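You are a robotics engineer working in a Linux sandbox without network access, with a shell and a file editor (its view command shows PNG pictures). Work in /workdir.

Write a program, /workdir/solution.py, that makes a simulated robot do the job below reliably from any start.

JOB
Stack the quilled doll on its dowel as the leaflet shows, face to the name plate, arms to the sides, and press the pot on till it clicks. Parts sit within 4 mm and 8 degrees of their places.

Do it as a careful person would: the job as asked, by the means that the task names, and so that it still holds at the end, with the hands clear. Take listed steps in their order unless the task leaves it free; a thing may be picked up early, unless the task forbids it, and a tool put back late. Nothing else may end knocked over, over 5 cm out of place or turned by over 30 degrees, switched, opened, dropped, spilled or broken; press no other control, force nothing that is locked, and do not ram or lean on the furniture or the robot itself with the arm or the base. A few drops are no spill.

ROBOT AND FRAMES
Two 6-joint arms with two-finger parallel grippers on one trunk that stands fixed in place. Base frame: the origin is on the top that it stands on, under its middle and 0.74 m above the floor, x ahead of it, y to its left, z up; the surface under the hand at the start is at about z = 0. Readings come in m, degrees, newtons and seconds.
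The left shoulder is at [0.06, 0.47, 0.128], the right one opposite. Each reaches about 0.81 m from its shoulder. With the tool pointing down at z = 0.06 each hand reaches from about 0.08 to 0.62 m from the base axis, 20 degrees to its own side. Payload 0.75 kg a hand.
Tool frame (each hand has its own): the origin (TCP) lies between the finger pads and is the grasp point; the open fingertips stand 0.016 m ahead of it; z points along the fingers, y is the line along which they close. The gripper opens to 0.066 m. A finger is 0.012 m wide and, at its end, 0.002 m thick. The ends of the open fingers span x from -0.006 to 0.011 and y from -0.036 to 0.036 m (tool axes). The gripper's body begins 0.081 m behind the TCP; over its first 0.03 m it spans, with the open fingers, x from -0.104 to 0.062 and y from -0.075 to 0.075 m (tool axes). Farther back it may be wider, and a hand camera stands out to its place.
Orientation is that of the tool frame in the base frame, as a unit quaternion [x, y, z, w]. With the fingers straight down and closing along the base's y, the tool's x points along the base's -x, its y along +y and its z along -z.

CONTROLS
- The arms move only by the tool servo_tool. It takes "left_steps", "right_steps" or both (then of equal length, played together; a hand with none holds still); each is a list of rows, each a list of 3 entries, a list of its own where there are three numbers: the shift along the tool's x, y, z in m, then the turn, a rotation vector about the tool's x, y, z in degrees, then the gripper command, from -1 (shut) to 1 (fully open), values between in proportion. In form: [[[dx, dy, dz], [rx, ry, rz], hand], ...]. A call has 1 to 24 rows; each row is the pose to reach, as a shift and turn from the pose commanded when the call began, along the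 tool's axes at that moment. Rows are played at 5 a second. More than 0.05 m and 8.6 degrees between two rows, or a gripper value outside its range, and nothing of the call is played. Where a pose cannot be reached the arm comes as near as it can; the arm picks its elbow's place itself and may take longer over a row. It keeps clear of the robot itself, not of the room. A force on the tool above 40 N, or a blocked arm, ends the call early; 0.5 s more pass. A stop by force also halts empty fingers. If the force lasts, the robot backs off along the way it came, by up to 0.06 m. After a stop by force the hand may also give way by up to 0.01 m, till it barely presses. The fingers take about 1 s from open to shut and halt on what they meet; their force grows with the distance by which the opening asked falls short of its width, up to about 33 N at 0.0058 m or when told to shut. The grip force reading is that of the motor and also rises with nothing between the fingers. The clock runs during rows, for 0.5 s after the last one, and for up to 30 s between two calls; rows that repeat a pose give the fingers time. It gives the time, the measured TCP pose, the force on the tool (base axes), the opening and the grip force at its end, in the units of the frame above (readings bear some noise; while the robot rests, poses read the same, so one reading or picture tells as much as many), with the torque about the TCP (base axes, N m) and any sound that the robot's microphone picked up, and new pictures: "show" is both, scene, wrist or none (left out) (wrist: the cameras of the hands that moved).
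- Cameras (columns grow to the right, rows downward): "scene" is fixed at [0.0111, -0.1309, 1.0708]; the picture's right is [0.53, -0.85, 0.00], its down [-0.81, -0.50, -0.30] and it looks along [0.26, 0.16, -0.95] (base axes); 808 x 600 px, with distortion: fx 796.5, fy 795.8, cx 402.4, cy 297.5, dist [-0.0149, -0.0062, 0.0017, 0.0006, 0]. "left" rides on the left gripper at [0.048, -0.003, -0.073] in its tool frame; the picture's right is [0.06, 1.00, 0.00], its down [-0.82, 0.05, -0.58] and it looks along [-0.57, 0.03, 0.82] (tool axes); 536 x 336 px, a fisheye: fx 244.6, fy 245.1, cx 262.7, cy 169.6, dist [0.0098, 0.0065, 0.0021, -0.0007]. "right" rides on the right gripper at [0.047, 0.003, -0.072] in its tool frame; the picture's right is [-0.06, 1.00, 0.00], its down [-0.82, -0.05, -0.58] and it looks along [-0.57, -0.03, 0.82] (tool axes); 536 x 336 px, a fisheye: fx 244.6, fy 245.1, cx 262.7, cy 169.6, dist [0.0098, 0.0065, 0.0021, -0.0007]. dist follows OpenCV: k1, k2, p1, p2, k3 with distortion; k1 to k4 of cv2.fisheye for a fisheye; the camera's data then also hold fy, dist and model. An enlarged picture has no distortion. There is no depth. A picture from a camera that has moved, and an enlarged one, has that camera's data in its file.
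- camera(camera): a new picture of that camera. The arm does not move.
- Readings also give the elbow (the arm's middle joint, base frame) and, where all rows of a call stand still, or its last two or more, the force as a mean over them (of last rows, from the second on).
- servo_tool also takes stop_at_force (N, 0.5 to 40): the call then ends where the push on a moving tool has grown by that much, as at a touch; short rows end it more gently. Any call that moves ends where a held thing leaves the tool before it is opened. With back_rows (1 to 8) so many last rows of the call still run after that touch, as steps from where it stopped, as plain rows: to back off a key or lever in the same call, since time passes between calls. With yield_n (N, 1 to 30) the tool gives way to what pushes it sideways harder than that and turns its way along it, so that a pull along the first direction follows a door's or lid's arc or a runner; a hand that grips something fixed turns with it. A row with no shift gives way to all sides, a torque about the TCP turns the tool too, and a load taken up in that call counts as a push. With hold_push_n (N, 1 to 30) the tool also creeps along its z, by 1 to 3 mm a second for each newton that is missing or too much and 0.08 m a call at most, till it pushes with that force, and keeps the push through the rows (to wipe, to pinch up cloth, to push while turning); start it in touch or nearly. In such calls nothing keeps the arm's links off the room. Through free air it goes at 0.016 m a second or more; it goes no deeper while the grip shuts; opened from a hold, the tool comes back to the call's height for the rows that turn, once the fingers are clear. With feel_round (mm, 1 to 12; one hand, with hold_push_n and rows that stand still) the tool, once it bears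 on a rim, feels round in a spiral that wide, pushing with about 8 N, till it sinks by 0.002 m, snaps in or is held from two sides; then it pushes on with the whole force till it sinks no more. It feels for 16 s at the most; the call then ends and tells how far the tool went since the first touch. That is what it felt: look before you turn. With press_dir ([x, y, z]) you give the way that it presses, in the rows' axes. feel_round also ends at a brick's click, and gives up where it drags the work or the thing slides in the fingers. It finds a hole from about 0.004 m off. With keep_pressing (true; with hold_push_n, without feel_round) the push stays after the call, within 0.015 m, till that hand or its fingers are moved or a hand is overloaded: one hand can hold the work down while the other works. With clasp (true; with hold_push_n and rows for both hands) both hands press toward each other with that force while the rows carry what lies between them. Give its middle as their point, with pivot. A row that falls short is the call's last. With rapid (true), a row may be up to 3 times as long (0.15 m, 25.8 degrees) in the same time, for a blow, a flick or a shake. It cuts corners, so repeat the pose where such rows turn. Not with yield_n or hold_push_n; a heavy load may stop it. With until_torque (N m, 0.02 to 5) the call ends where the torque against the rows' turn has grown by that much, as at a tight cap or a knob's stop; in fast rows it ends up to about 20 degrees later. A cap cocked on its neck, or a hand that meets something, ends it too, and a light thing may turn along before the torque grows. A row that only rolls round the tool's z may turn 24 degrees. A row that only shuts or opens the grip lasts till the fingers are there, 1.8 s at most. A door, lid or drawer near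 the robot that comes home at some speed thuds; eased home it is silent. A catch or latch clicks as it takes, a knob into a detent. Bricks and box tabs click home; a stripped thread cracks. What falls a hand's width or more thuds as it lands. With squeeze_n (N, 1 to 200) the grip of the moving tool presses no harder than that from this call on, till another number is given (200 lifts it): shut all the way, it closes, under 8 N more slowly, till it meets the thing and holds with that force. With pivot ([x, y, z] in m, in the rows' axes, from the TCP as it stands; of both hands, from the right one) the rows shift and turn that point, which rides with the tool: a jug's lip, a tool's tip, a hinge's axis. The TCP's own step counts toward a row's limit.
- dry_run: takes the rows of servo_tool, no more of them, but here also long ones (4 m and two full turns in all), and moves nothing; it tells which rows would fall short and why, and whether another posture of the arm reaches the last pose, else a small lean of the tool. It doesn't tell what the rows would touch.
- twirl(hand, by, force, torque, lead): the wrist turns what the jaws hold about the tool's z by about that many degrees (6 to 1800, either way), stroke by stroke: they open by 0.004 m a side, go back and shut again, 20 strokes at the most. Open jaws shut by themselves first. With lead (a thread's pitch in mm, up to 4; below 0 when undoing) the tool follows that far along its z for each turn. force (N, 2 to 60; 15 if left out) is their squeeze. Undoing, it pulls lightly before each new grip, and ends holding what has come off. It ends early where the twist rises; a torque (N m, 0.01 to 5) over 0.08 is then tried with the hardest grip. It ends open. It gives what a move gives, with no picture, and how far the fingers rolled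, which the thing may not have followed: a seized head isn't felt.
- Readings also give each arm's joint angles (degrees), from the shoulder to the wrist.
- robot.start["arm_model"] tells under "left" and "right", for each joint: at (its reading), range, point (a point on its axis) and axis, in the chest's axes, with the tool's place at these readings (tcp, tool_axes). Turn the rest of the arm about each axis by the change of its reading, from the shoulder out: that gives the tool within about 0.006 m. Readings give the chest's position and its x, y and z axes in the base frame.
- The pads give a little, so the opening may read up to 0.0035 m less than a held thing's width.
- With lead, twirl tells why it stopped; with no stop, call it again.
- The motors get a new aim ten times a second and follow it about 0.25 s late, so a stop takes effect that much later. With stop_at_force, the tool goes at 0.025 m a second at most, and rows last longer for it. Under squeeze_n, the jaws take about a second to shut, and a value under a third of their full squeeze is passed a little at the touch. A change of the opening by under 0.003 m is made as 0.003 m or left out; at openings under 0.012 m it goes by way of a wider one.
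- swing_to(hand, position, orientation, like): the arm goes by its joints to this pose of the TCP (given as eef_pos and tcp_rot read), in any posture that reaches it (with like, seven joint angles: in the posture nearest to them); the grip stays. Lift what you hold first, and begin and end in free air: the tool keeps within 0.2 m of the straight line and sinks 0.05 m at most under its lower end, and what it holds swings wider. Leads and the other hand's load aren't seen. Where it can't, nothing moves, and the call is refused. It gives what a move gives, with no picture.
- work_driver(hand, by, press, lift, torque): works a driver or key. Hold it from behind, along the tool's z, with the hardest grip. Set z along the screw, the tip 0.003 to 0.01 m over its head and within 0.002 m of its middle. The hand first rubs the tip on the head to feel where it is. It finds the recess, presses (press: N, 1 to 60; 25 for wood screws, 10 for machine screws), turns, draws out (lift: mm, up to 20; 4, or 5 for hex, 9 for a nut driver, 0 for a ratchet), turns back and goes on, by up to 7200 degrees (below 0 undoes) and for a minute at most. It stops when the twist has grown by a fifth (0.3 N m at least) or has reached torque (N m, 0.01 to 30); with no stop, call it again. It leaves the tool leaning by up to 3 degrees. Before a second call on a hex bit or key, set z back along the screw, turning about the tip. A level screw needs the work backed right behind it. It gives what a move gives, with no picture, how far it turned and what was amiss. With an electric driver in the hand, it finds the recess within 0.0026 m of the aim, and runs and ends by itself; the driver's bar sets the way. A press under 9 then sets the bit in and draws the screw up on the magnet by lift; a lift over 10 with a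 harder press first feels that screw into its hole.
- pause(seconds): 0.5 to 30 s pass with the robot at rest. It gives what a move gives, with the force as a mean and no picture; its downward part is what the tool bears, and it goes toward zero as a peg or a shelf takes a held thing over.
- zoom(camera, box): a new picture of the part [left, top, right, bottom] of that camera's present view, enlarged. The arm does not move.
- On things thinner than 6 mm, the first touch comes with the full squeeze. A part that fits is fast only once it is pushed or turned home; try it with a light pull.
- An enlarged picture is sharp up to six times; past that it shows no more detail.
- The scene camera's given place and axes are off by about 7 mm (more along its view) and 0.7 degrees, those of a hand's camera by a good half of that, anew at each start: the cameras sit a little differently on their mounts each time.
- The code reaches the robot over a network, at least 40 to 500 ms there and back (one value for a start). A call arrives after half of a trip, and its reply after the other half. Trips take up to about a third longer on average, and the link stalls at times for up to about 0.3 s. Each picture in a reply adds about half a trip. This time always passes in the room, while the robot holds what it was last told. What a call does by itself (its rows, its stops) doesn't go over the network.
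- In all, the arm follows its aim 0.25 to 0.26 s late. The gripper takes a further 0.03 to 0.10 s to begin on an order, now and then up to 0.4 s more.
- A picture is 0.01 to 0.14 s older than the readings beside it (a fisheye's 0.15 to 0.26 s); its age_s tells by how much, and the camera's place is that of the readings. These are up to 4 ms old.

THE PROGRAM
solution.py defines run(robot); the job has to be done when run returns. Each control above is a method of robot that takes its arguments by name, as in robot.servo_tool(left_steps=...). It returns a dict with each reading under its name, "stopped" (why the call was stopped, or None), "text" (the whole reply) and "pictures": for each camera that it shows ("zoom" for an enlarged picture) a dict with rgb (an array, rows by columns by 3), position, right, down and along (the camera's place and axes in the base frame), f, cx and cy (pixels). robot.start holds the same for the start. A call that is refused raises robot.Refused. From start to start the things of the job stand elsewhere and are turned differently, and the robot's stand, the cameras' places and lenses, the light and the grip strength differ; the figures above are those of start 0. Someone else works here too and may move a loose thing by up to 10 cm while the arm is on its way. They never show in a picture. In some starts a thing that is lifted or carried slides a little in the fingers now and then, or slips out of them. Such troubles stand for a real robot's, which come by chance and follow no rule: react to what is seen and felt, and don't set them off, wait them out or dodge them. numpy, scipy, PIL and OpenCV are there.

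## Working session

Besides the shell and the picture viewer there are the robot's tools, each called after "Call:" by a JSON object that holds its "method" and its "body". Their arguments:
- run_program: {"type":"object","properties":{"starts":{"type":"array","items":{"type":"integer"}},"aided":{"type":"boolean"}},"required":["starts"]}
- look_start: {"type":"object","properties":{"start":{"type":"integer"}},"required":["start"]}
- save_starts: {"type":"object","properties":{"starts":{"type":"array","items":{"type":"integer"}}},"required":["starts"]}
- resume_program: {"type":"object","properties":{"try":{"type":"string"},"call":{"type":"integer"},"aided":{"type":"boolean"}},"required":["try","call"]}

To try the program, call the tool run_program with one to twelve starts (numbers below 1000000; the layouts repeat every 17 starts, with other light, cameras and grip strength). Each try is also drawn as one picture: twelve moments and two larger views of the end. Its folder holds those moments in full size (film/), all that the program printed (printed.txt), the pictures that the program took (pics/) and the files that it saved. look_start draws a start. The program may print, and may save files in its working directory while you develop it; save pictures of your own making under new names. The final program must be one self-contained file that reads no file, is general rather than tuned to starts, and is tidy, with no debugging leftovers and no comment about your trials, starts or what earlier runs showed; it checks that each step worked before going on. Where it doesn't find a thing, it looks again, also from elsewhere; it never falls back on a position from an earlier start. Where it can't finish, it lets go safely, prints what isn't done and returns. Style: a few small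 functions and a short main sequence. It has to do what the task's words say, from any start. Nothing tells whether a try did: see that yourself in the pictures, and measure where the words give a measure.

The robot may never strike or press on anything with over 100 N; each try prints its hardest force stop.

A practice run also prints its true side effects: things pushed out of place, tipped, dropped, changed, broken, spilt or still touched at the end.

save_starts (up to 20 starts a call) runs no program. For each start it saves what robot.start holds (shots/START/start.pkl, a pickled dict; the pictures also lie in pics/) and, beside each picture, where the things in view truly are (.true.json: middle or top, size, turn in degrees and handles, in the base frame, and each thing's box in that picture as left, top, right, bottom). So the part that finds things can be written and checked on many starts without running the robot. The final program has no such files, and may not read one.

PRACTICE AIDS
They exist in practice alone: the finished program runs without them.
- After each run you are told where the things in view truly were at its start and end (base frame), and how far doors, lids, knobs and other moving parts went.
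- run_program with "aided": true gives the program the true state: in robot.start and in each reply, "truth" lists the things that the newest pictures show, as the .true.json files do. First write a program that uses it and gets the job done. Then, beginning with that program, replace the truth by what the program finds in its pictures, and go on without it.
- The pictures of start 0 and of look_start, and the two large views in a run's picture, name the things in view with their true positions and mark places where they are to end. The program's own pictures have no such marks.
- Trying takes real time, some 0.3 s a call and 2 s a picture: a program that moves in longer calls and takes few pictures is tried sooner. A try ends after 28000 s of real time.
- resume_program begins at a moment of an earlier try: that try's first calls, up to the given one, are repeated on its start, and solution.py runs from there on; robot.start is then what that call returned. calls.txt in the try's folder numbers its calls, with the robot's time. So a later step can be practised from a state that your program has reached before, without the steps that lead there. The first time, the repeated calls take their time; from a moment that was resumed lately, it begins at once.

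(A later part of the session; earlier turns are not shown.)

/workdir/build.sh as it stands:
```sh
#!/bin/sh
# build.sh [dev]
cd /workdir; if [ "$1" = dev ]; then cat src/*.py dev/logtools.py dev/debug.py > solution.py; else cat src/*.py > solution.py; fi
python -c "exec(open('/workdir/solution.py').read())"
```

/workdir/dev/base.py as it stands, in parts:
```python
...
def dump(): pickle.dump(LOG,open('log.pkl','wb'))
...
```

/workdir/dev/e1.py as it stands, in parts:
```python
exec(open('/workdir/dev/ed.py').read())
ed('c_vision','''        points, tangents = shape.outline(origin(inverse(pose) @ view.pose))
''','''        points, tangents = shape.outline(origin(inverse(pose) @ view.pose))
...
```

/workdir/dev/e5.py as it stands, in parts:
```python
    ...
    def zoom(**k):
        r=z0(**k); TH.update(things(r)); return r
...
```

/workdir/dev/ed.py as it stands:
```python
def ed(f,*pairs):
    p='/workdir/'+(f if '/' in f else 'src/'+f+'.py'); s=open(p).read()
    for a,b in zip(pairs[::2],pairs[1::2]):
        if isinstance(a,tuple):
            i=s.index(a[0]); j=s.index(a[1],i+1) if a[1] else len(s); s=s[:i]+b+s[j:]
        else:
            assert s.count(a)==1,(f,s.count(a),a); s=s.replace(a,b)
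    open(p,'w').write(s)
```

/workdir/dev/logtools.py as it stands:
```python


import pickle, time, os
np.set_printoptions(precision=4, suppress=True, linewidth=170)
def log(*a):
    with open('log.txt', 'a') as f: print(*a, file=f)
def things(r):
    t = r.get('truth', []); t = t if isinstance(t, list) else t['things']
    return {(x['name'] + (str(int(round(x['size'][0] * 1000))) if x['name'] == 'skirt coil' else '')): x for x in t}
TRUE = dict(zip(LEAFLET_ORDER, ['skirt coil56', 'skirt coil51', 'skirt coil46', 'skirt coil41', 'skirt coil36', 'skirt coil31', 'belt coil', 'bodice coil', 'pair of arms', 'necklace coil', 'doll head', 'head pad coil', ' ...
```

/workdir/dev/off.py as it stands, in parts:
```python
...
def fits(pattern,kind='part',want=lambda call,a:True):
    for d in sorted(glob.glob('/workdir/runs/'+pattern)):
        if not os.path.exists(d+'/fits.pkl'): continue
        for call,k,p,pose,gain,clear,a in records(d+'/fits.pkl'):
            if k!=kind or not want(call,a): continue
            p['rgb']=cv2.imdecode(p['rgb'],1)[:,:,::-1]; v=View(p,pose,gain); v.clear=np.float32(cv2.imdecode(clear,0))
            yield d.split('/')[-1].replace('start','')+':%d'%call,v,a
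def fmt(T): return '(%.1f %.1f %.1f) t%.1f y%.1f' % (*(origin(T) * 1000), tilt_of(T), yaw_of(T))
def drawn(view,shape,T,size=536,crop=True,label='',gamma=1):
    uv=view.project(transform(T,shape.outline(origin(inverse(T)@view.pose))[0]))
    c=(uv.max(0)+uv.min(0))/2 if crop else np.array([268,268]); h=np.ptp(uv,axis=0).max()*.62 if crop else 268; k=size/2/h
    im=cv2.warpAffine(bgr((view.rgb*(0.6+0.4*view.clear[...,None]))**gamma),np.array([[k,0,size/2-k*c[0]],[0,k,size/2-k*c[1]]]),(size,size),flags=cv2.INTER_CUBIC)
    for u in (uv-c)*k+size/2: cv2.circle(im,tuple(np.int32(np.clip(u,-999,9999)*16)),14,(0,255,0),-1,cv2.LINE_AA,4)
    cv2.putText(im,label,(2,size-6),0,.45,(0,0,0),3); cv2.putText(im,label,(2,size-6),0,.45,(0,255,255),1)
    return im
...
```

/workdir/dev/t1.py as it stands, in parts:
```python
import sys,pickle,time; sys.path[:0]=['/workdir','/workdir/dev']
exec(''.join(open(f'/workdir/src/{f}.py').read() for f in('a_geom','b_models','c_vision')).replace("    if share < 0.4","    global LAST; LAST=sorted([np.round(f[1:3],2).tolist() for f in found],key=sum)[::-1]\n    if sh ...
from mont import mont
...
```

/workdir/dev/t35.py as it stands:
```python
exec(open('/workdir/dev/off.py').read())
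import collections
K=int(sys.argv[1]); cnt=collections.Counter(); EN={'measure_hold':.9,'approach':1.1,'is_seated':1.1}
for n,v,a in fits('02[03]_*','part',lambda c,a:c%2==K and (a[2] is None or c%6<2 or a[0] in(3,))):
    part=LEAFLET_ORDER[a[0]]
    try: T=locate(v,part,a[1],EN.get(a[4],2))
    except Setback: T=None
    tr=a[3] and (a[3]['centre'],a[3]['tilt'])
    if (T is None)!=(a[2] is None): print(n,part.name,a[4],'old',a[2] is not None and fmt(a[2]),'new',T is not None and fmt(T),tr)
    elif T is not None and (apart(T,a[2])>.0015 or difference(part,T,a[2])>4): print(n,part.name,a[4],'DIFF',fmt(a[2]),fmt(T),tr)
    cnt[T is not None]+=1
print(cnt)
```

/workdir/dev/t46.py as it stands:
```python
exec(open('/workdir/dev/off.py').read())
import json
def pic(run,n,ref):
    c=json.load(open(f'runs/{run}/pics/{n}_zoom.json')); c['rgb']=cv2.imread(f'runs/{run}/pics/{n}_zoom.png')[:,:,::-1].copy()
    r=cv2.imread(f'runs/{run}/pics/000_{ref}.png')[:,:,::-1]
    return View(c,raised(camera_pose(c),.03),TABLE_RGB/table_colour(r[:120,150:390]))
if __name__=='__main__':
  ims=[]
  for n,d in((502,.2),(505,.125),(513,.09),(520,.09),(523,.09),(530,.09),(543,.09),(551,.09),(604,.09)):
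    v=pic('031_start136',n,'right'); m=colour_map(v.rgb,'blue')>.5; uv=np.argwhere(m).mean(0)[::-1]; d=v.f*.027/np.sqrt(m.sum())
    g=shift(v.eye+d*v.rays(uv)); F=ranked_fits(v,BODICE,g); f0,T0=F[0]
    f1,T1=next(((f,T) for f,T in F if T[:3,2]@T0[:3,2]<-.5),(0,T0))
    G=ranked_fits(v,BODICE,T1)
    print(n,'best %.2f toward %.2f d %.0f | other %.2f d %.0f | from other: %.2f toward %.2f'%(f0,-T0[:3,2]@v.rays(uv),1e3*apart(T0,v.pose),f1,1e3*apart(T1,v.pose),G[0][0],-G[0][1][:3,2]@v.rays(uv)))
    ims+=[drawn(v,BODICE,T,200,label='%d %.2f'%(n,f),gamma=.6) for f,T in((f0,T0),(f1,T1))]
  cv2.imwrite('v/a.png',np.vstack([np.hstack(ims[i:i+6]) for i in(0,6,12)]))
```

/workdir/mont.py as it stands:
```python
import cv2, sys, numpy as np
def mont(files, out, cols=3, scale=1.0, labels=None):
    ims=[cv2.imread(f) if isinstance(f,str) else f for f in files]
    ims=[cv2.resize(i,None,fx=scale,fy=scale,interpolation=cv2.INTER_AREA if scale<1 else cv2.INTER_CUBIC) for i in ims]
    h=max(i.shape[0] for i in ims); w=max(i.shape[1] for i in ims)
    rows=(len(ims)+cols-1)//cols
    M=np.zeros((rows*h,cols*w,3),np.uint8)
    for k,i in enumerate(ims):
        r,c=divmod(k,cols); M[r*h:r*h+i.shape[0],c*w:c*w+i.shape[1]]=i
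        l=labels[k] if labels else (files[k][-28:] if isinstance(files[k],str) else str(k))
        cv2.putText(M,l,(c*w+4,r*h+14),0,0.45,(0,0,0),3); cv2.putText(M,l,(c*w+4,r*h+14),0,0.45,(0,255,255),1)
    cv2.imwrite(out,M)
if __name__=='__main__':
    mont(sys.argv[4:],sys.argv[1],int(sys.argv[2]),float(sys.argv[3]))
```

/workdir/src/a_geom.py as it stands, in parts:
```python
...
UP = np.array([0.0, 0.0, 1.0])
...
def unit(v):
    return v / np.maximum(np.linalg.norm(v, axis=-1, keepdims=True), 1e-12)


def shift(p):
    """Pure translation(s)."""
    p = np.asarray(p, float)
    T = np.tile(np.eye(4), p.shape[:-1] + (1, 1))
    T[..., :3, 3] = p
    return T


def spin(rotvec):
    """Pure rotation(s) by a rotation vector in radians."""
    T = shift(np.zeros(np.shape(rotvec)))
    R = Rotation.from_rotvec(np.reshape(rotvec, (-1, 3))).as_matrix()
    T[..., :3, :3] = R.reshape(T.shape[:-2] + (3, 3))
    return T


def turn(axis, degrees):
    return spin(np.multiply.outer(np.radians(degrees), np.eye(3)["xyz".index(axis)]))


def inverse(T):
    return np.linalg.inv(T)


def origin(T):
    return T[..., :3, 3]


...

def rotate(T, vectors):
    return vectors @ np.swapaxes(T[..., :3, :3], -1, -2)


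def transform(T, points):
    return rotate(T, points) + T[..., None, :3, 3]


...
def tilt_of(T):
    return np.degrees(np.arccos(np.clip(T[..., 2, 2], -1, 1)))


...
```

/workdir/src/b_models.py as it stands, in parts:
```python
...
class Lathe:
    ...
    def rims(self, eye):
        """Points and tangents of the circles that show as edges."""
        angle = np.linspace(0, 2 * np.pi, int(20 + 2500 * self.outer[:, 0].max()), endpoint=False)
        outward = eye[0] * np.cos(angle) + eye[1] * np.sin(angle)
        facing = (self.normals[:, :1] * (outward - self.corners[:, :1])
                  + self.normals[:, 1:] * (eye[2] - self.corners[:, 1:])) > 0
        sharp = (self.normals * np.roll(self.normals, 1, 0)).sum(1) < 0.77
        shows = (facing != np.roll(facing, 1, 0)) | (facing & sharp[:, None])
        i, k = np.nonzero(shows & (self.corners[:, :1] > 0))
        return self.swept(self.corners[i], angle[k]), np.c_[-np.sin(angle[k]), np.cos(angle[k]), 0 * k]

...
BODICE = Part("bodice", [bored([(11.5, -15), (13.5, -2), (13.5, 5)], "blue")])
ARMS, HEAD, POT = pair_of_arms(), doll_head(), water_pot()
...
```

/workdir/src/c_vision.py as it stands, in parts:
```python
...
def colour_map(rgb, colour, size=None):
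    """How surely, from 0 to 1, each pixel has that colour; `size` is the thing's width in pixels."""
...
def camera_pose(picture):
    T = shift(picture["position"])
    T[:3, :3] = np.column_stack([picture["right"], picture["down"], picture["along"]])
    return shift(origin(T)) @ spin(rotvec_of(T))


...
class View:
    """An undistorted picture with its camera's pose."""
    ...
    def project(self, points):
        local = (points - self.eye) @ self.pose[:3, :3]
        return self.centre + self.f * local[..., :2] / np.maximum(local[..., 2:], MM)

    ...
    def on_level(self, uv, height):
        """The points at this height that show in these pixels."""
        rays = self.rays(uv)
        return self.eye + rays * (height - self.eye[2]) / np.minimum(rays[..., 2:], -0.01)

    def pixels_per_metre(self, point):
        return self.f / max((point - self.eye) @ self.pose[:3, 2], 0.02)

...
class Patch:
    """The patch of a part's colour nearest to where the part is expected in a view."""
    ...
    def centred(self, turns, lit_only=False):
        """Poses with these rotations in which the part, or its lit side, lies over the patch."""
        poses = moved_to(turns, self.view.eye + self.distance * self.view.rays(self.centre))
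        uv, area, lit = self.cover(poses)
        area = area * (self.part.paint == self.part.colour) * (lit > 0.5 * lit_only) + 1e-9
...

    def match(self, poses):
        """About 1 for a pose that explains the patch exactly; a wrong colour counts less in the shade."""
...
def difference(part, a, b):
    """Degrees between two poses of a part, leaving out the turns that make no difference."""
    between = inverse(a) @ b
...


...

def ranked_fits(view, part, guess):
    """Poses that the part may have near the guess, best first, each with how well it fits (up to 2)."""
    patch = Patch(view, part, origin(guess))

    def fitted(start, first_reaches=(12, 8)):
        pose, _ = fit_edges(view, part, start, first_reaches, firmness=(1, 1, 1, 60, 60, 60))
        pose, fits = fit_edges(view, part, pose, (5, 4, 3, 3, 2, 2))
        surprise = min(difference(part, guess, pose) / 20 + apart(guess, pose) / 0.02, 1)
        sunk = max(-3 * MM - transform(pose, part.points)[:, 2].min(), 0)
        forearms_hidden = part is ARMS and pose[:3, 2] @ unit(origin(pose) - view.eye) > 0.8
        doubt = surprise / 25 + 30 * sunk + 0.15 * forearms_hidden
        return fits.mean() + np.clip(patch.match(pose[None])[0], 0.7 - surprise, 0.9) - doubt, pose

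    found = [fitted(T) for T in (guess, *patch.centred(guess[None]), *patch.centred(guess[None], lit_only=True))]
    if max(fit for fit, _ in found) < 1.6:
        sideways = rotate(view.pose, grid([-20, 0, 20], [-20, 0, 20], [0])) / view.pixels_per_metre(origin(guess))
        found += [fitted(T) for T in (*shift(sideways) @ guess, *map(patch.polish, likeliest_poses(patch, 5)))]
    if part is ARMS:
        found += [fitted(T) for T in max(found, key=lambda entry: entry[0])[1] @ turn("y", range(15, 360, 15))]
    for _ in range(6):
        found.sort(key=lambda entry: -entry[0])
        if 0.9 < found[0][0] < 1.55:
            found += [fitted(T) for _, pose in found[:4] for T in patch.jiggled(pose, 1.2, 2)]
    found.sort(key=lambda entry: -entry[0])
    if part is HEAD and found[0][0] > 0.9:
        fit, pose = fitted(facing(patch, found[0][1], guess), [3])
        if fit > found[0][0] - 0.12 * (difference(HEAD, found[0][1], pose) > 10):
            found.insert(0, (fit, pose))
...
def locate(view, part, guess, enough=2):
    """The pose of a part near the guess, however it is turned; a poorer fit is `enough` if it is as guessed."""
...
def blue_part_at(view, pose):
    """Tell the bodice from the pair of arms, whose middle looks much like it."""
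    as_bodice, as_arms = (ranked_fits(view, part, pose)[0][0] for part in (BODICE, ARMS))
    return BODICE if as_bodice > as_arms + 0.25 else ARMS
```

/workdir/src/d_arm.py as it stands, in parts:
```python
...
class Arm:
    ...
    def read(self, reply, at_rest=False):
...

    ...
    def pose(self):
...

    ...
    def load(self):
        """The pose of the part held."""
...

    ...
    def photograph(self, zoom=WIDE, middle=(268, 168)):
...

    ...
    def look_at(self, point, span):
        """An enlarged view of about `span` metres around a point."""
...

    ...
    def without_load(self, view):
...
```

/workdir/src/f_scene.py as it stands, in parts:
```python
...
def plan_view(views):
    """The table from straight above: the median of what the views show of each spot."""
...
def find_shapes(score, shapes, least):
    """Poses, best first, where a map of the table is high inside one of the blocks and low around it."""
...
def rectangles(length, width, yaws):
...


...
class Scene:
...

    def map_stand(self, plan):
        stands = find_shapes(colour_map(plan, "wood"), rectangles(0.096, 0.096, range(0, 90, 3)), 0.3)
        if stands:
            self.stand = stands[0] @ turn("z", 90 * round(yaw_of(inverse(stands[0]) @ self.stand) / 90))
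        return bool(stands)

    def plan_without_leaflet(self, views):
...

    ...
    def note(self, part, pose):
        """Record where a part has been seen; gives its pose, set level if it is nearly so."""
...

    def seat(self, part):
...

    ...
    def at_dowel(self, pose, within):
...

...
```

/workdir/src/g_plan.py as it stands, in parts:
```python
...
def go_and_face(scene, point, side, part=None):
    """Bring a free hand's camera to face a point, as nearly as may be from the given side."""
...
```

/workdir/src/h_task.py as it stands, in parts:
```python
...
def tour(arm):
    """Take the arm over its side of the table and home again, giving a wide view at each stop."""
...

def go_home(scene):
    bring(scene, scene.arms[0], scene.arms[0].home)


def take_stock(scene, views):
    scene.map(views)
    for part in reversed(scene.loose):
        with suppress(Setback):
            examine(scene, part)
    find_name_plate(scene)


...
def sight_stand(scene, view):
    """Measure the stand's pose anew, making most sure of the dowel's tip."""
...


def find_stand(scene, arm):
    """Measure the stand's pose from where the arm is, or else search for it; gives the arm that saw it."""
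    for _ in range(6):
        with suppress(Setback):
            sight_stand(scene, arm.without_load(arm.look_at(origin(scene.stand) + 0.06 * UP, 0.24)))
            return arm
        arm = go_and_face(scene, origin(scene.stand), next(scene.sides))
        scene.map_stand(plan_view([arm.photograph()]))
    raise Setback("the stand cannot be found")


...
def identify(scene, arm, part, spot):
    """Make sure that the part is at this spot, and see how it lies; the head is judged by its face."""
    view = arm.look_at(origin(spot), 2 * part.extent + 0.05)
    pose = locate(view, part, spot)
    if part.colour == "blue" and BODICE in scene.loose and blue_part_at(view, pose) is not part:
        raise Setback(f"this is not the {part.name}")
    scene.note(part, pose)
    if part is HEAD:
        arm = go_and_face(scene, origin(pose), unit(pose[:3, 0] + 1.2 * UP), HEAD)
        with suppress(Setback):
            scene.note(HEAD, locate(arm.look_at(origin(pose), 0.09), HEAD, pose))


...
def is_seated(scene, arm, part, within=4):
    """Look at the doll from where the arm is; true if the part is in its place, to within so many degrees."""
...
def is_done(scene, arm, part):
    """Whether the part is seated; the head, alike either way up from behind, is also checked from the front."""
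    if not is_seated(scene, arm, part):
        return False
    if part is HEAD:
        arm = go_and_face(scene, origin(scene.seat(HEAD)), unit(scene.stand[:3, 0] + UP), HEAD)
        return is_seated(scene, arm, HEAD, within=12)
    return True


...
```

View /workdir/v/a.png

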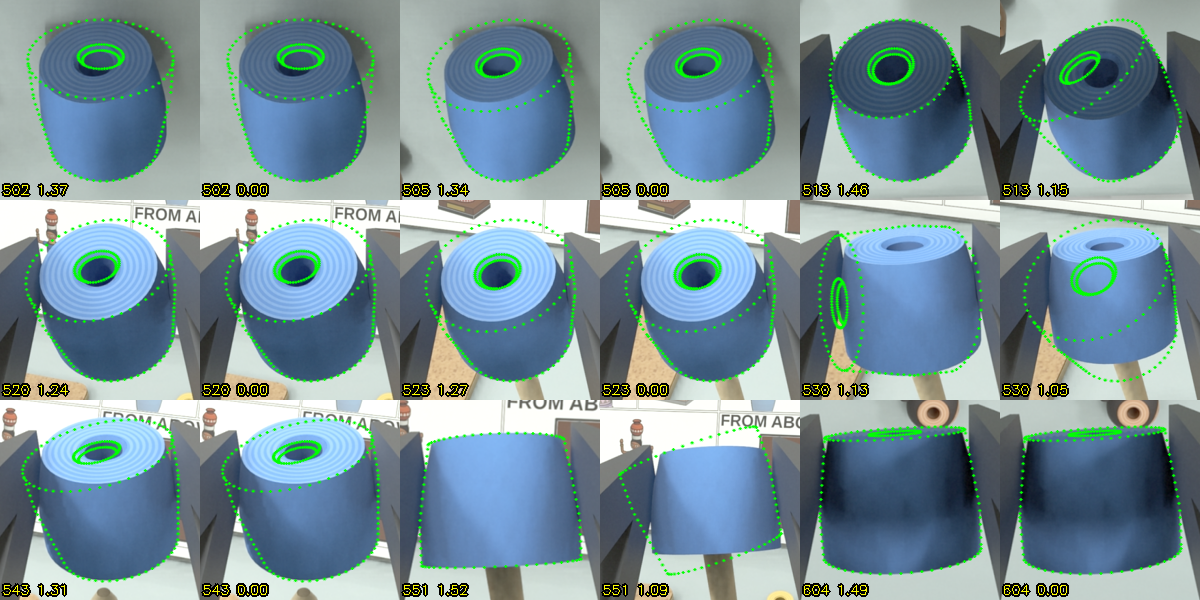

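```bash
cd /workdir && python - <<'E'
exec(open('/workdir/dev/ed.py').read())
ed('c_vision','''    if part is ARMS:
        found += [fitted(T) for T in max(found, key=lambda entry: entry[0])[1] @ turn("y", range(15, 360, 15))]
''','''    if part in (ARMS, BODICE):
        found += [fitted(T) for T in somersaults(patch, max(found, key=lambda entry: entry[0])[1])]
''','''def ranked_fits(''','''def somersaults(patch, pose):
    """The poses that a part goes through as it tumbles toward the camera; their outlines are much alike."""
    turns = turn("y", range(15, 360, 15))
    if patch.part.period:
        return pose @ turns
    x, y, _ = origin(inverse(pose) @ patch.view.pose)
    return patch.centred(pose @ turn("z", np.degrees(np.arctan2(y, x))) @ turns)


def ranked_fits(''')
E
python dev/t46.py
cat > dev/t47.py <<'E'
exec(open('/workdir/dev/off.py').read())
K=int(sys.argv[1]); rng=np.random.default_rng(1); n=bad=0; gaps=[]
for name,v,a in fits('0[123][7903]_*','part',lambda c,a:a[0]==7 and len(a)>4 and a[2] is not None and c%2==K):
    g=a[2]@shift(-.005*UP)@turn('z',rng.uniform(0,360))@turn('x',rng.choice([90,180,180]))@shift(.005*UP)
    F=ranked_fits(v,BODICE,g); f,T=F[0]; n+=1
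    w=next((x for x,S in F if difference(BODICE,S,a[2])>60),0); gaps.append((round(f-w,2),round(w,2)))
    if difference(BODICE,T,a[2])>10: bad+=1; print(name,a[4],round(f,2),fmt(T),fmt(a[2]),a[3] and a[3]['tilt'])
print(n,bad,np.array(sorted(gaps)[:6]).tolist(),max(g[1] for g in gaps))
E
(timeout 500 python dev/t47.py 0 > v/l0.txt 2>&1 & timeout 500 python dev/t47.py 1 > v/l1.txt 2>&1; wait); cat v/l0.txt v/l1.txt | cut -c1-200 | tail -40
```

```text
502 best 1.38 toward 0.55 d 112 | other 1.24 d 115 | from other: 1.55 toward -0.68
505 best 1.57 toward -0.64 d 132 | other 1.27 d 119 | from other: 1.57 toward -0.64
513 best 1.46 toward -0.80 d 111 | other 1.15 d 99 | from other: 1.22 toward 0.71
520 best 1.24 toward 0.68 d 100 | other 1.19 d 92 | from other: 1.25 toward 0.24
523 best 1.26 toward 0.75 d 97 | other 1.19 d 94 | from other: 1.27 toward 0.29
530 best 1.16 toward 0.10 d 94 | other 1.14 d 98 | from other: 1.29 toward -0.10
543 best 1.48 toward -0.57 d 108 | other 1.35 d 95 | from other: 1.35 toward 0.23
551 best 1.52 toward 0.05 d 104 | other 1.32 d 105 | from other: 1.37 toward -0.12
604 best 1.30 toward -0.13 d 112 | other 1.19 d 114 | from other: 1.24 toward -0.38
019_3:498 measure_hold 1.51 (256.3 -48.9 204.0) t176.7 y-98.1 (255.5 -48.6 212.1) t0.4 y164.1 0
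019_3:502 measure_hold 1.53 (319.2 -46.5 210.1) t19.8 y9.1 (319.5 -47.9 210.4) t0.4 y164.6 1
019_7:438 measure_hold 1.61 (365.2 -101.6 50.1) t177.5 y33.3 (365.5 -101.5 58.5) t2.5 y1.1 2
019_7:446 measure_hold 1.6 (250.4 -27.6 198.9) t179.8 y-152.0 (250.4 -27.7 207.4) t0.1 y19.2 0
020_23:490 measure_hold 1.59 (155.8 -262.3 55.8) t178.5 y-177.2 (156.1 -262.3 63.9) t1.3 y0.7 1
020_25:442 measure_hold 1.59 (252.4 -83.0 203.3) t180.0 y-155.0 (252.3 -83.0 211.8) t0.1 y-130.3 1
020_27:454 measure_hold 1.59 (263.3 -75.8 205.5) t179.4 y27.5 (263.3 -76.0 213.9) t0.5 y-17.5 1
020_32:486 measure_hold 1.56 (205.2 -39.4 175.5) t179.4 y-131.9 (205.1 -39.4 183.9) t0.7 y-116.0 1
020_32:496 is_seated 1.4 (204.4 -39.7 106.2) t174.0 y-156.2 (204.4 -39.0 108.9) t8.5 y172.4 0
020_4:448 measure_hold 1.62 (181.6 -206.6 53.1) t177.9 y80.9 (181.5 -206.1 61.3) t1.9 y-0.7 2
020_4:464 measure_hold 1.54 (187.6 -24.4 174.9) t179.4 y139.4 (187.8 -24.5 183.3) t0.7 y-173.0 1
020_5:106 examine 1.31 (417.3 -263.4 18.8) t19.7 y64.8 (420.2 -263.4 13.9) t1.2 y0.0 0
020_5:510 measure_hold 1.56 (289.6 -28.6 177.3) t179.5 y-32.8 (289.5 -28.9 185.7) t0.5 y157.4 1
023_40:444 measure_hold 1.56 (125.0 -13.6 201.4) t179.5 y-166.0 (124.9 -13.7 210.0) t0.5 y-69.5 1
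023_65:462 measure_hold 1.52 (178.1 -40.2 178.1) t179.7 y-125.4 (178.2 -40.2 186.5) t0.3 y-170.5 1
030_114:456 measure_hold 1.51 (187.9 -49.4 199.2) t179.9 y-34.2 (188.0 -49.5 208.4) t0.1 y16.3 0
030_1704:438 measure_hold 1.61 (180.6 -208.8 55.1) t178.6 y-174.6 (180.5 -208.5 63.4) t1.3 y-0.6 1
030_1704:444 measure_hold 1.56 (233.6 -66.0 202.8) t178.7 y-175.1 (233.7 -66.3 211.2) t1.1 y-172.8 2
030_1706:446 measure_hold 1.63 (154.0 -260.4 57.4) t178.5 y146.7 (154.3 -260.3 65.5) t1.2 y0.9 1
124 30 [[0.0, 1.4], [0.0, 1.46], [0.0, 1.48], [0.0, 1.51], [0.0, 1.51], [0.0, 1.52]] 1.65
017_13:499 measure_hold 1.6 (284.6 -420.9 46.8) t178.8 y-79.1 (285.0 -421.0 54.9) t1.0 y-0.1 1
017_13:503 measure_hold 1.59 (293.7 -102.5 222.2) t179.5 y110.2 (293.7 -102.8 230.7) t0.5 y-62.8 0
017_6:471 measure_hold 1.61 (170.3 -49.0 198.7) t179.5 y-68.6 (170.1 -49.1 207.1) t0.4 y-168.2 1
019_10:453 measure_hold 1.48 (285.7 -70.9 222.5) t175.3 y-45.4 (286.7 -71.7 230.7) t0.7 y-18.5 0
019_15:493 measure_hold 1.58 (325.9 -66.8 43.0) t177.8 y130.4 (326.1 -66.7 51.5) t2.1 y0.4 2
019_2:455 measure_hold 1.64 (344.4 -92.2 208.4) t179.5 y-65.8 (344.4 -92.4 216.6) t0.6 y12.8 0
019_7:453 measure_hold 1.6 (249.6 -29.1 173.8) t179.6 y161.2 (249.6 -29.2 182.3) t0.4 y19.1 1
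020_23:495 measure_hold 1.56 (186.5 -50.5 219.8) t179.2 y-173.2 (186.4 -50.7 227.9) t0.7 y-69.5 1
020_27:449 measure_hold 1.57 (300.6 -298.3 56.1) t179.2 y69.6 (300.7 -298.4 64.4) t0.9 y0.7 1
020_31:495 measure_hold 1.61 (223.1 -74.8 203.1) t179.8 y37.9 (223.2 -75.0 211.5) t0.3 y179.8 0
020_31:505 measure_hold 1.58 (178.2 -37.8 178.3) t179.6 y136.8 (178.3 -37.9 186.6) t0.3 y179.9 1
020_4:457 measure_hold 1.59 (187.4 -23.7 199.6) t179.7 y77.7 (187.4 -23.9 208.1) t0.2 y-173.0 1
020_5:499 measure_hold 1.58 (325.2 -89.0 220.1) t179.9 y4.3 (325.1 -89.2 228.6) t0.1 y158.0 0
023_65:455 measure_hold 1.53 (177.9 -38.8 206.3) t18.2 y125.2 (177.9 -39.9 210.0) t0.4 y-169.9 1
030_108:453 measure_hold 1.44 (123.3 -16.7 197.4) t179.5 y177.5 (123.3 -16.5 210.1) t0.7 y-70.1 1
030_114:453 measure_hold 1.53 (239.0 -84.7 218.4) t10.5 y68.6 (238.3 -84.5 218.8) t1.0 y15.8 1
030_114:463 measure_hold 1.53 (187.7 -49.9 176.2) t179.3 y61.3 (187.7 -50.0 184.9) t0.7 y16.2 0
030_1706:451 measure_hold 1.61 (185.6 -49.1 203.7) t179.2 y-120.4 (185.6 -49.3 211.8) t0.7 y-70.0 1
030_1706:461 measure_hold 1.6 (124.0 -13.9 176.1) t179.3 y-112.6 (124.1 -14.1 184.5) t0.7 y-69.8 1
117 19 [[0.0, 1.44], [0.0, 1.48], [0.0, 1.53], [0.0, 1.56], [0.0, 1.57], [0.0, 1.57]] 1.64
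```

```bash
cd /workdir && python - <<'E'
exec(open('/workdir/dev/ed.py').read())
ed('c_vision','''    return patch.centred(pose @ turn("z", np.degrees(np.arctan2(y, x))) @ turns)
''','''    poses = patch.centred(pose @ turn("z", np.degrees(np.arctan2(y, x))) @ turns)
    return np.vstack([shift(farther * (origin(poses) - patch.view.eye)) @ poses for farther in (-0.08, 0, 0.08, 0.16)])
''')
E
python dev/t46.py
cat > dev/t47.py <<'E'
exec(open('/workdir/dev/off.py').read())
K=int(sys.argv[1]); R=[]
for name,v,a in fits('0[123][7903]_*','part',lambda c,a:a[0]==7 and len(a)>4 and a[2] is not None and c%2==K):
    F=ranked_fits(v,BODICE,a[1])
    w=next((x for x,S in F if difference(BODICE,S,a[2])>60),0); r=next((x for x,S in F if difference(BODICE,S,a[2])<10),0)
    R.append((name,a[4],np.degrees(np.arccos(a[2][:3,2]@unit(v.eye-origin(a[2])))),r,w))
pickle.dump(R,open('v/r%d.pkl'%K,'wb'))
E
(timeout 540 python dev/t47.py 0 > v/l0.txt 2>&1 & timeout 540 python dev/t47.py 1 > v/l1.txt 2>&1; wait); cat v/l0.txt v/l1.txt | tail -5; python - <<'E'
import pickle,numpy as np
R=pickle.load(open('v/r0.pkl','rb'))+pickle.load(open('v/r1.pkl','rb')); A=np.array([r[2:] for r in R])
for lo,hi in((0,15),(15,25),(25,35),(35,45),(45,60),(60,90),(90,180)):
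    m=(A[:,0]>=lo)&(A[:,0]<hi)
    if m.any(): print(lo,hi,m.sum(),'right',np.percentile(A[m,1],[0,50]).round(2),'margin',np.sort(A[m,1]-A[m,2])[[0,1,m.sum()//2]].round(2),'wrong max',A[m,2].max().round(2))
print([(r[0],r[1],*np.round(r[2:],2).tolist()) for r in R if r[3]-r[4]<0.0])
E
```

```text
502 best 1.56 toward -0.68 d 125 | other 1.34 d 112 | from other: 1.56 toward -0.68
505 best 1.57 toward -0.64 d 132 | other 1.31 d 120 | from other: 1.57 toward -0.64
513 best 1.46 toward -0.80 d 111 | other 1.15 d 99 | from other: 1.22 toward 0.71
520 best 1.24 toward 0.68 d 100 | other 1.14 d 97 | from other: 1.23 toward 0.27
523 best 1.26 toward 0.75 d 97 | other 1.18 d 97 | from other: 1.23 toward -0.31
530 best 1.30 toward -0.10 d 97 | other 1.18 d 92 | from other: 1.26 toward 0.10
543 best 1.48 toward -0.57 d 108 | other 1.32 d 92 | from other: 1.48 toward -0.57
551 best 1.52 toward 0.05 d 104 | other 1.28 d 105 | from other: 1.37 toward -0.12
604 best 1.27 toward -0.13 d 112 | other 1.19 d 114 | from other: 1.24 toward -0.38
0 15 177 right [1.39 1.75] margin [-0.06  0.07  0.22] wrong max 1.62
15 25 15 right [1.55 1.76] margin [0.22 0.22 0.32] wrong max 1.53
25 35 36 right [1.37 1.6 ] margin [0.09 0.1  0.2 ] wrong max 1.47
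35 45 5 right [1.6 1.6] margin [0.23 0.23 0.25] wrong max 1.41
45 60 3 right [1.69 1.7 ] margin [0.36 0.36 0.36] wrong max 1.35Traceback (most recent call last):
  File "<stdin>", line 5, in <module>
IndexError: index 1 is out of bounds for axis 0 with size 1
```

```bash
cd /workdir && python - <<'E'
exec(open('/workdir/dev/ed.py').read())
ed('a_geom','''def rotate(T, vectors):''','''def turned_toward(T, point):
    """The pose turned about its own z so that its x comes nearest to a point."""
    x, y, _ = transform(inverse(T), point)[0]
    return T @ spin(np.arctan2(y, x) * UP)


def rotate(T, vectors):''')
ed('c_vision','''    x, y, _ = origin(inverse(pose) @ patch.view.pose)
    poses = patch.centred(pose @ turn("z", np.degrees(np.arctan2(y, x))) @ turns)
''','''    poses = patch.centred(turned_toward(pose, patch.view.eye) @ turns)
''','''        forearms_hidden = part is ARMS and pose[:3, 2] @ unit(origin(pose) - view.eye) > 0.8
        doubt = surprise / 25 + 30 * sunk + 0.15 * forearms_hidden
''','''        away, guessed_away = (T[:3, 2] @ unit(origin(T) - view.eye) for T in (pose, guess))
        wrong_end = part is ARMS and away > 0.8 or part is BODICE and away * guessed_away < -0.75  # alike end-on
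        doubt = surprise / 25 + 30 * sunk + 0.15 * wrong_end
''')
ed('f_scene','''    def map_stand(self, plan):
        stands = find_shapes(colour_map(plan, "wood"), rectangles(0.096, 0.096, range(0, 90, 3)), 0.3)
''','''    def map_stand(self, plan, within=np.inf):
        squares = find_shapes(colour_map(plan, "wood"), rectangles(0.096, 0.096, range(0, 90, 3)), 0.3)
        stands = [square for square in squares if self.at_dowel(square, within)]
''')
ed('h_task','''def take_stock(''','''def look_around(scene):
    """Wide views of the table from the hands that are free."""
    go_home(scene)
    return [view for arm in scene.arms if not arm.part for view in tour(arm)]


def take_stock(''','''    for _ in range(6):
        with suppress(Setback):
            sight_stand(scene, arm.without_load(arm.look_at(origin(scene.stand) + 0.06 * UP, 0.24)))
            return arm
        arm = go_and_face(scene, origin(scene.stand), next(scene.sides))
        scene.map_stand(plan_view([arm.photograph()]))
''','''    for look in range(8):
        with suppress(Setback):
            sight_stand(scene, arm.without_load(arm.look_at(origin(scene.stand) + 0.06 * UP, 0.24)))
            return arm
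        if look == 3:
            scene.map_stand(scene.plan_without_leaflet(look_around(scene)))
        arm = go_and_face(scene, origin(scene.stand), next(scene.sides))
        scene.map_stand(scene.plan_without_leaflet([arm.photograph()]), within=0.13)
''','''        go_home(scene)
        take_stock(scene, [view for arm in scene.arms for view in tour(arm)])
''','''        take_stock(scene, look_around(scene))
''','''see how it lies; the head is judged by its face."""''','''see how it lies; some show that only from their front."""''',
'''    if part is HEAD:
        arm = go_and_face(scene, origin(pose), unit(pose[:3, 0] + 1.2 * UP), HEAD)
        with suppress(Setback):
            scene.note(HEAD, locate(arm.look_at(origin(pose), 0.09), HEAD, pose))
''','''    if part in (BODICE, HEAD):
        front = pose[:3, 0] if part is HEAD else 1.5 * turned_toward(pose, arm.shoulder)[:3, 0]
        arm = go_and_face(scene, origin(pose), unit(front + 1.2 * UP), part)
        with suppress(Setback):
            scene.note(part, locate(arm.look_at(origin(pose), 0.09), part, pose))
''','''    """Whether the part is seated; the head, alike either way up from behind, is also checked from the front."""''',
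'''    """Whether the part is seated; those that look alike either way up are also checked from the front."""''',
'''    if part is HEAD:
        arm = go_and_face(scene, origin(scene.seat(HEAD)), unit(scene.stand[:3, 0] + UP), HEAD)
        return is_seated(scene, arm, HEAD, within=12)
''','''    if part in (BODICE, HEAD):
        arm = go_and_face(scene, origin(scene.seat(part)), unit(scene.stand[:3, 0] + UP), part)
        return is_seated(scene, arm, part, within=12)
''')
E
./build.sh dev; python - <<'E'
import re,glob,sys
sys.path[:0]=['/workdir']
exec(open('/workdir/dev/off.py').read())
fs=[]
for r in('024_start102','025_start113','031_start147','031_start152'):
    P=sorted(glob.glob(f'runs/{r}/pics/*zoom.png'),key=lambda f:int(f.split('/')[-1].split('_')[0])); fs+=[P[-8],P[-1]]
P=sorted(glob.glob('runs/031_start136/pics/*zoom.png')); fs+=P[54:58]
open('v/fs.txt','w').write(' '.join(fs))
E
python mont.py v/a.png 4 0.5 $(cat v/fs.txt)
```

```text
(no output)
```

View /workdir/v/a.png

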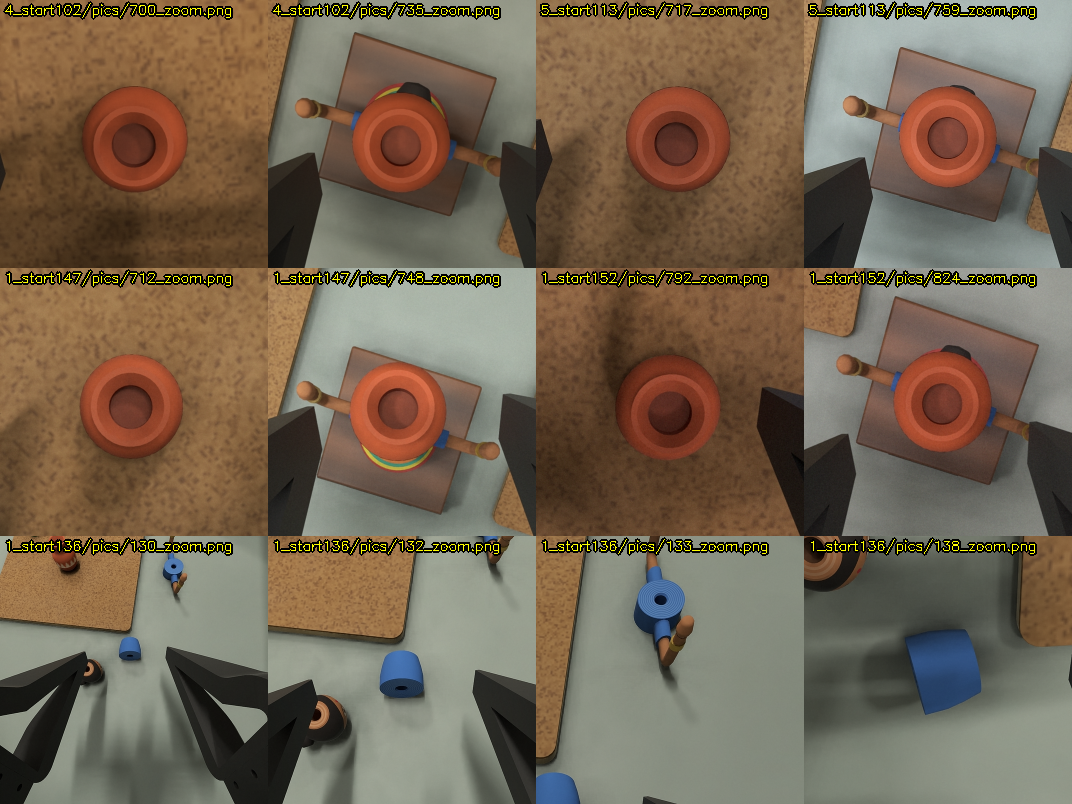

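```bash
cd /workdir && python - <<'E'
src=open('/workdir/dev/t46.py').read().split("if __name__")[0]; exec(src)
v=pic('031_start136',138,'right'); m=colour_map(v.rgb,'blue')>.5; uv=np.argwhere(m).mean(0)[::-1]
ims=[]
for dz in(.035,.045,.055):
    g=shift(v.on_level(uv,dz)); F=ranked_fits(v,BODICE,g); f0,T0=F[0]; f1,T1=next(((f,T) for f,T in F if difference(BODICE,T,T0)>60),(0,T0)); print(round(f0,2),fmt(T0),round(f1,2),fmt(T1))
ims=[drawn(v,BODICE,T0,268)]
for r,k in(('024_start102',-17),('025_start113',-17),('031_start147',-17),('031_start152',-9)):
    P=sorted(glob.glob(f'runs/{r}/pics/*zoom.png')); ims.append(cv2.resize(cv2.imread(P[k]),(268,268),interpolation=cv2.INTER_AREA))
row=[]
for r,xy in(('024_start102',(.25,-.075)),('025_start113',(.277,-.025)),('031_start147',(.277,-.025)),('031_start152',(.235,-.062)),('031_start151',(.207,-.042))):
    c=json.load(open(f'runs/{r}/pics/000_scene.json')); im=cv2.imread(sorted(glob.glob(f'runs/{r}/film/*.png'))[-1]); c['rgb']=im; w=View(c,camera_pose(c),np.ones(3)); p=np.array([*xy,.11]); u=w.project(p)*im.shape[1]/808; k=268/(w.pixels_per_metre(p)*.22*im.shape[1]/808)
    row.append(cv2.warpAffine(im,np.array([[k,0,134-k*u[0]],[0,k,134-k*u[1]]]),(268,268),flags=cv2.INTER_CUBIC))
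cv2.imwrite('v/a.png',np.vstack([np.hstack(ims),np.hstack(row)]))
E
```

```text
1.59 (400.8 -379.7 38.5) t96.9 y99.3 1.53 (400.3 -389.8 42.5) t81.4 y99.4
1.58 (400.1 -379.8 38.0) t96.9 y-72.8 1.52 (400.2 -389.8 42.5) t81.5 y-80.8
1.59 (400.7 -379.7 38.5) t96.9 y-80.7 1.53 (400.2 -389.8 42.6) t81.5 y-80.6
```

View /workdir/v/a.png

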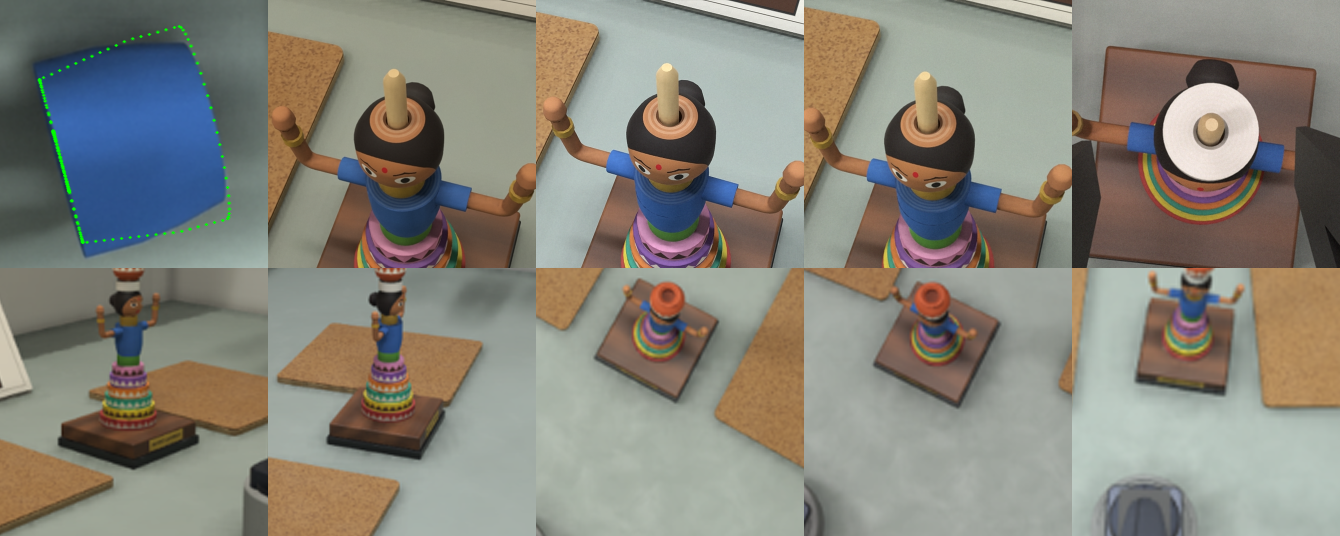

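```bash
cd /workdir && python - <<'E'
exec(open('/workdir/dev/ed.py').read())
ed('b_models','''        i, k = np.nonzero(shows & (self.corners[:, :1] > 0))
''','''        edge_on = abs(eye[2] - self.corners[:, 1]) < 0.15 * np.hypot(*eye[:2])  # the points would crowd on a line
        shows[edge_on, ::2] = shows[edge_on & (np.arange(len(shows)) >= len(self.outer))] = False
        i, k = np.nonzero(shows & (self.corners[:, :1] > 0))
''')
E
cat > dev/t48.py <<'E'
src=open('/workdir/dev/t46.py').read().split("if __name__")[0]; exec(src)
def show(name,v,g):
    F=ranked_fits(v,BODICE,g); f0,T0=F[0]; f1,T1=next(((f,T) for f,T in F if difference(BODICE,T,T0)>60),(0,T0)); P=Patch(v,BODICE,origin(g))
    print(name,'%.2f %.2f'%(f0,f1),P.match(np.array([T0,T1])).round(2),'axis',T0[:3,2].round(1)); return drawn(v,BODICE,T0,160,label=name,gamma=.7)
ims=[]
for r in('031_start136','024_start102','025_start113','031_start147'):
  for f in sorted(glob.glob(f'runs/{r}/pics/*zoom.png'))[50:64]:
    n=f.split('/')[-1][:3]; v=pic(r,n,'right'); m=np.uint8(colour_map(v.rgb,'blue')>.5); m[:130]=m[-130:]=0; m[:,:130]=m[:,-130:]=0
    if m.sum()>14000: ims.append(show(r[-3:]+':'+n,v,shift(v.on_level(np.argwhere(m).mean(0)[::-1],.045))))
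for name,v,a in fits('0[12][7903]_*','part',lambda c,a:a[0]==7 and len(a)>4 and a[2] is not None and a[4] in('examine','approach') and tilt_of(a[2])>45):
    ims.append(show(name,v,shift(origin(a[1]))))
ims+=[ims[0]*0]*(-len(ims)%7); cv2.imwrite('v/a.png',np.vstack([np.hstack(ims[i:i+7]) for i in range(0,len(ims),7)]))
E
python dev/t48.py
```

```text
136:138 1.67 1.35 [1.01 0.92] axis [ 0.1 -1.   0.1]
102:137 1.67 1.37 [1.01 0.92] axis [ 0.1 -1.   0.1]
113:135 1.64 1.30 [0.98 0.93] axis [1.  0.  0.2]
147:133 1.65 1.24 [0.99 0.93] axis [1.  0.  0.2]
017_0:115 1.68 1.40 [1.01 0.94] axis [ 0.2 -1.   0.2]
017_0:443 1.64 1.36 [1.01 0.9 ] axis [ 0.1 -1.   0.2]
017_12:106 1.38 1.31 [0.9  0.87] axis [-0.1 -0.9  0.4]
019_11:109 1.60 1.40 [0.98 0.94] axis [1.  0.1 0.2]
019_11:485 1.68 1.35 [1.01 0.89] axis [1.  0.1 0.2]
020_17:118 1.65 1.30 [1.   0.94] axis [ 0.2 -1.   0.2]
020_17:492 1.65 1.31 [1.   0.88] axis [ 0.1 -1.   0.2]
023_28:110 1.62 1.35 [0.98 0.94] axis [1.  0.1 0.2]
023_28:437 1.67 1.34 [1.01 0.9 ] axis [1.  0.1 0.2]
```

View /workdir/v/a.png

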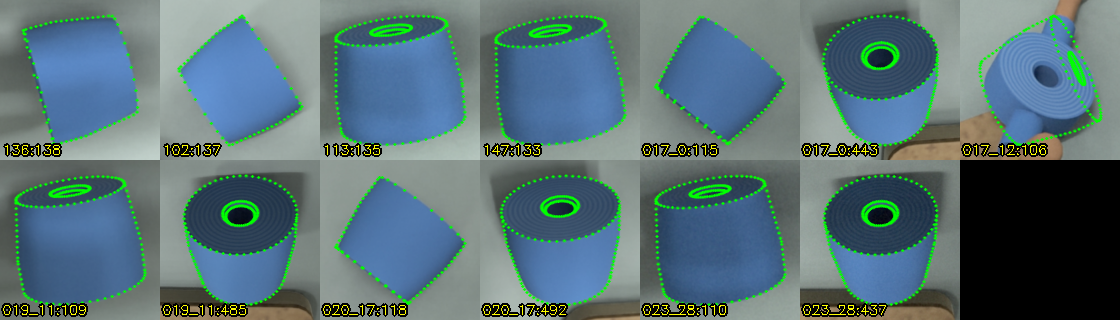

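```bash
cd /workdir && sed -i "s/fits('02\[03\]_\*'/fits('0[23][03]_*'/; s/ or a\[0\] in(3,))/ or a[0] in(7,8,10) and c%6<4)/" dev/t35.py && (timeout 570 python dev/t35.py 0 > v/l0.txt 2>&1 & timeout 570 python dev/t35.py 1 > v/l1.txt 2>&1; wait); cat v/l0.txt v/l1.txt | grep -v -E "orange|020_31|023_31:69" | cut -c1-170; ./build.sh dev
```

```text
020_25:110 pair of arms examine old (340.5 -147.6 11.3) t1.7 y-25.8 new False ([0.342, -0.147, 0.026], 0)
020_25:528 necklace measure_hold DIFF (229.6 -24.3 173.3) t0.6 y-111.7 (229.7 -24.1 173.5) t4.9 y-111.8 ([0.229, -0.022, 0.174], 1)
020_4:474 bodice is_seated DIFF (188.5 -24.2 107.0) t0.6 y177.5 (188.1 -24.2 107.0) t5.0 y177.6 ([0.189, -0.026, 0.104], 0)
023_48:584 head examine DIFF (343.9 -386.5 11.9) t92.1 y-63.8 (343.8 -385.1 16.3) t88.7 y-59.4 ([0.337, -0.384, 0.012], 90)
030_1704:464 bodice is_seated DIFF (187.9 -26.2 108.4) t0.2 y177.6 (187.6 -26.5 108.3) t5.3 y177.8 ([0.188, -0.027, 0.104], 0)
Counter({True: 372, False: 45})
020_25:501 pair of arms is_seated DIFF (229.1 -24.0 119.6) t2.2 y169.7 (229.0 -23.6 117.3) t0.8 y169.4 ([0.229, -0.021, 0.131], 0)
020_27:97 head examine old False new (468.7 -209.6 18.1) t1.3 y-160.0 ([0.472, -0.209, 0.013], 0)
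020_4:441 bodice approach DIFF (180.9 -207.2 22.6) t1.6 y-0.0 (180.9 -207.7 22.9) t5.0 y0.1 ([0.18, -0.209, 0.018], 0)
023_48:471 bodice is_seated DIFF (179.2 -38.0 108.9) t5.0 y179.0 (179.6 -38.1 109.1) t0.9 y179.1 ([0.176, -0.037, 0.104], 0)
030_108:355 purple skirt coil is_seated DIFF (120.5 -15.3 69.6) t2.8 y170.3 (120.3 -15.8 69.1) t6.2 y170.7 ([0.125, -0.013, 0.069], 0)
Counter({True: 371, False: 46})
```

```bash
cd /workdir && python - <<'E'
exec(open('/workdir/dev/off.py').read())
ims=[]
for n,v,a in fits('020_start25','part',lambda c,a:c==110):
    F=ranked_fits(v,ARMS,a[1]); print(n,[(round(f,2),fmt(T)) for f,T in F[:2]],fmt(a[1]),round(ranked_fits(v,ARMS,a[2])[0][0],2)); ims+=[drawn(v,ARMS,T,300) for T in (F[0][1],a[2])]
R=[]
for n,v,a in fits('0[123][903]_*','part',lambda c,a:a[0]==8 and len(a)>4 and a[4]=='examine' and a[2] is not None): R.append(round(float(ranked_fits(v,ARMS,a[1])[0][0]),2))
print(sorted(R)); R=[]
for n,v,a in fits('0[123][903]_*','part',lambda c,a:a[0]==7 and len(a)>4 and a[4]=='examine' and c<200):
    f,T=ranked_fits(v,BODICE,a[1])[0]
    if f>1.38: R.append((bool(np.linalg.norm(origin(T)-a[3]['centre'])<.02),round(float(ranked_fits(v,BODICE,T)[0][0]-ranked_fits(v,ARMS,T)[0][0]),2)))
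print(sorted(R))
cv2.imwrite('v/a.png',np.hstack(ims))
E
```

```text
020_25:110 [(np.float64(1.24), '(340.6 -148.6 12.1) t0.6 y165.9'), (np.float64(1.19), '(340.5 -146.7 10.7) t2.3 y-13.3')] (340.0 -142.5 12.5) t0.0 y-0.0 1.25
[1.24, 1.33, 1.41, 1.45, 1.45, 1.48, 1.49, 1.5, 1.51, 1.52, 1.52, 1.52, 1.53, 1.53, 1.53, 1.53, 1.53, 1.54, 1.54, 1.54, 1.55, 1.55, 1.55, 1.55, 1.55, 1.56, 1.57, 1.57, 1.57, 1.58, 1.58, 1.58, 1.6, 1.62, 1.65]
[(False, -0.1), (False, -0.08), (False, -0.07), (False, -0.06), (False, 0.03), (False, 0.04), (True, 0.35), (True, 0.36), (True, 0.46), (True, 0.49), (True, 0.5), (True, 0.52), (True, 0.52), (True, 0.52), (True, 0.57), (True, 0.57), (True, 0.62), (True, 0.62), (True, 0.64), (True, 0.66), (True, 0.66), (True, 0.68), (True, 0.68), (True, 0.71), (True, 0.71), (True, 0.73), (True, 0.73), (True, 0.74), (True, 0.76), (True, 0.81), (True, 0.91), (True, 1.12)]
```

View /workdir/v/a.png

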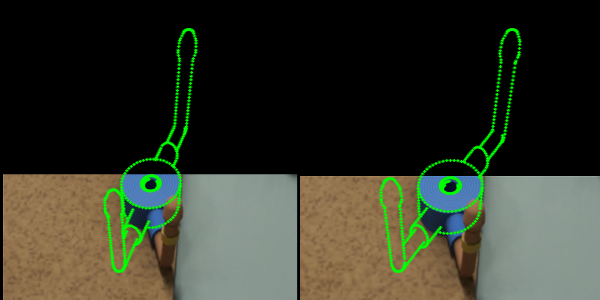

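```bash
cd /workdir && sed -i 's/as_bodice > as_arms + 0.25/as_bodice > as_arms + 0.2/' src/c_vision.py && ./build.sh dev
```

```text
(no output)
```

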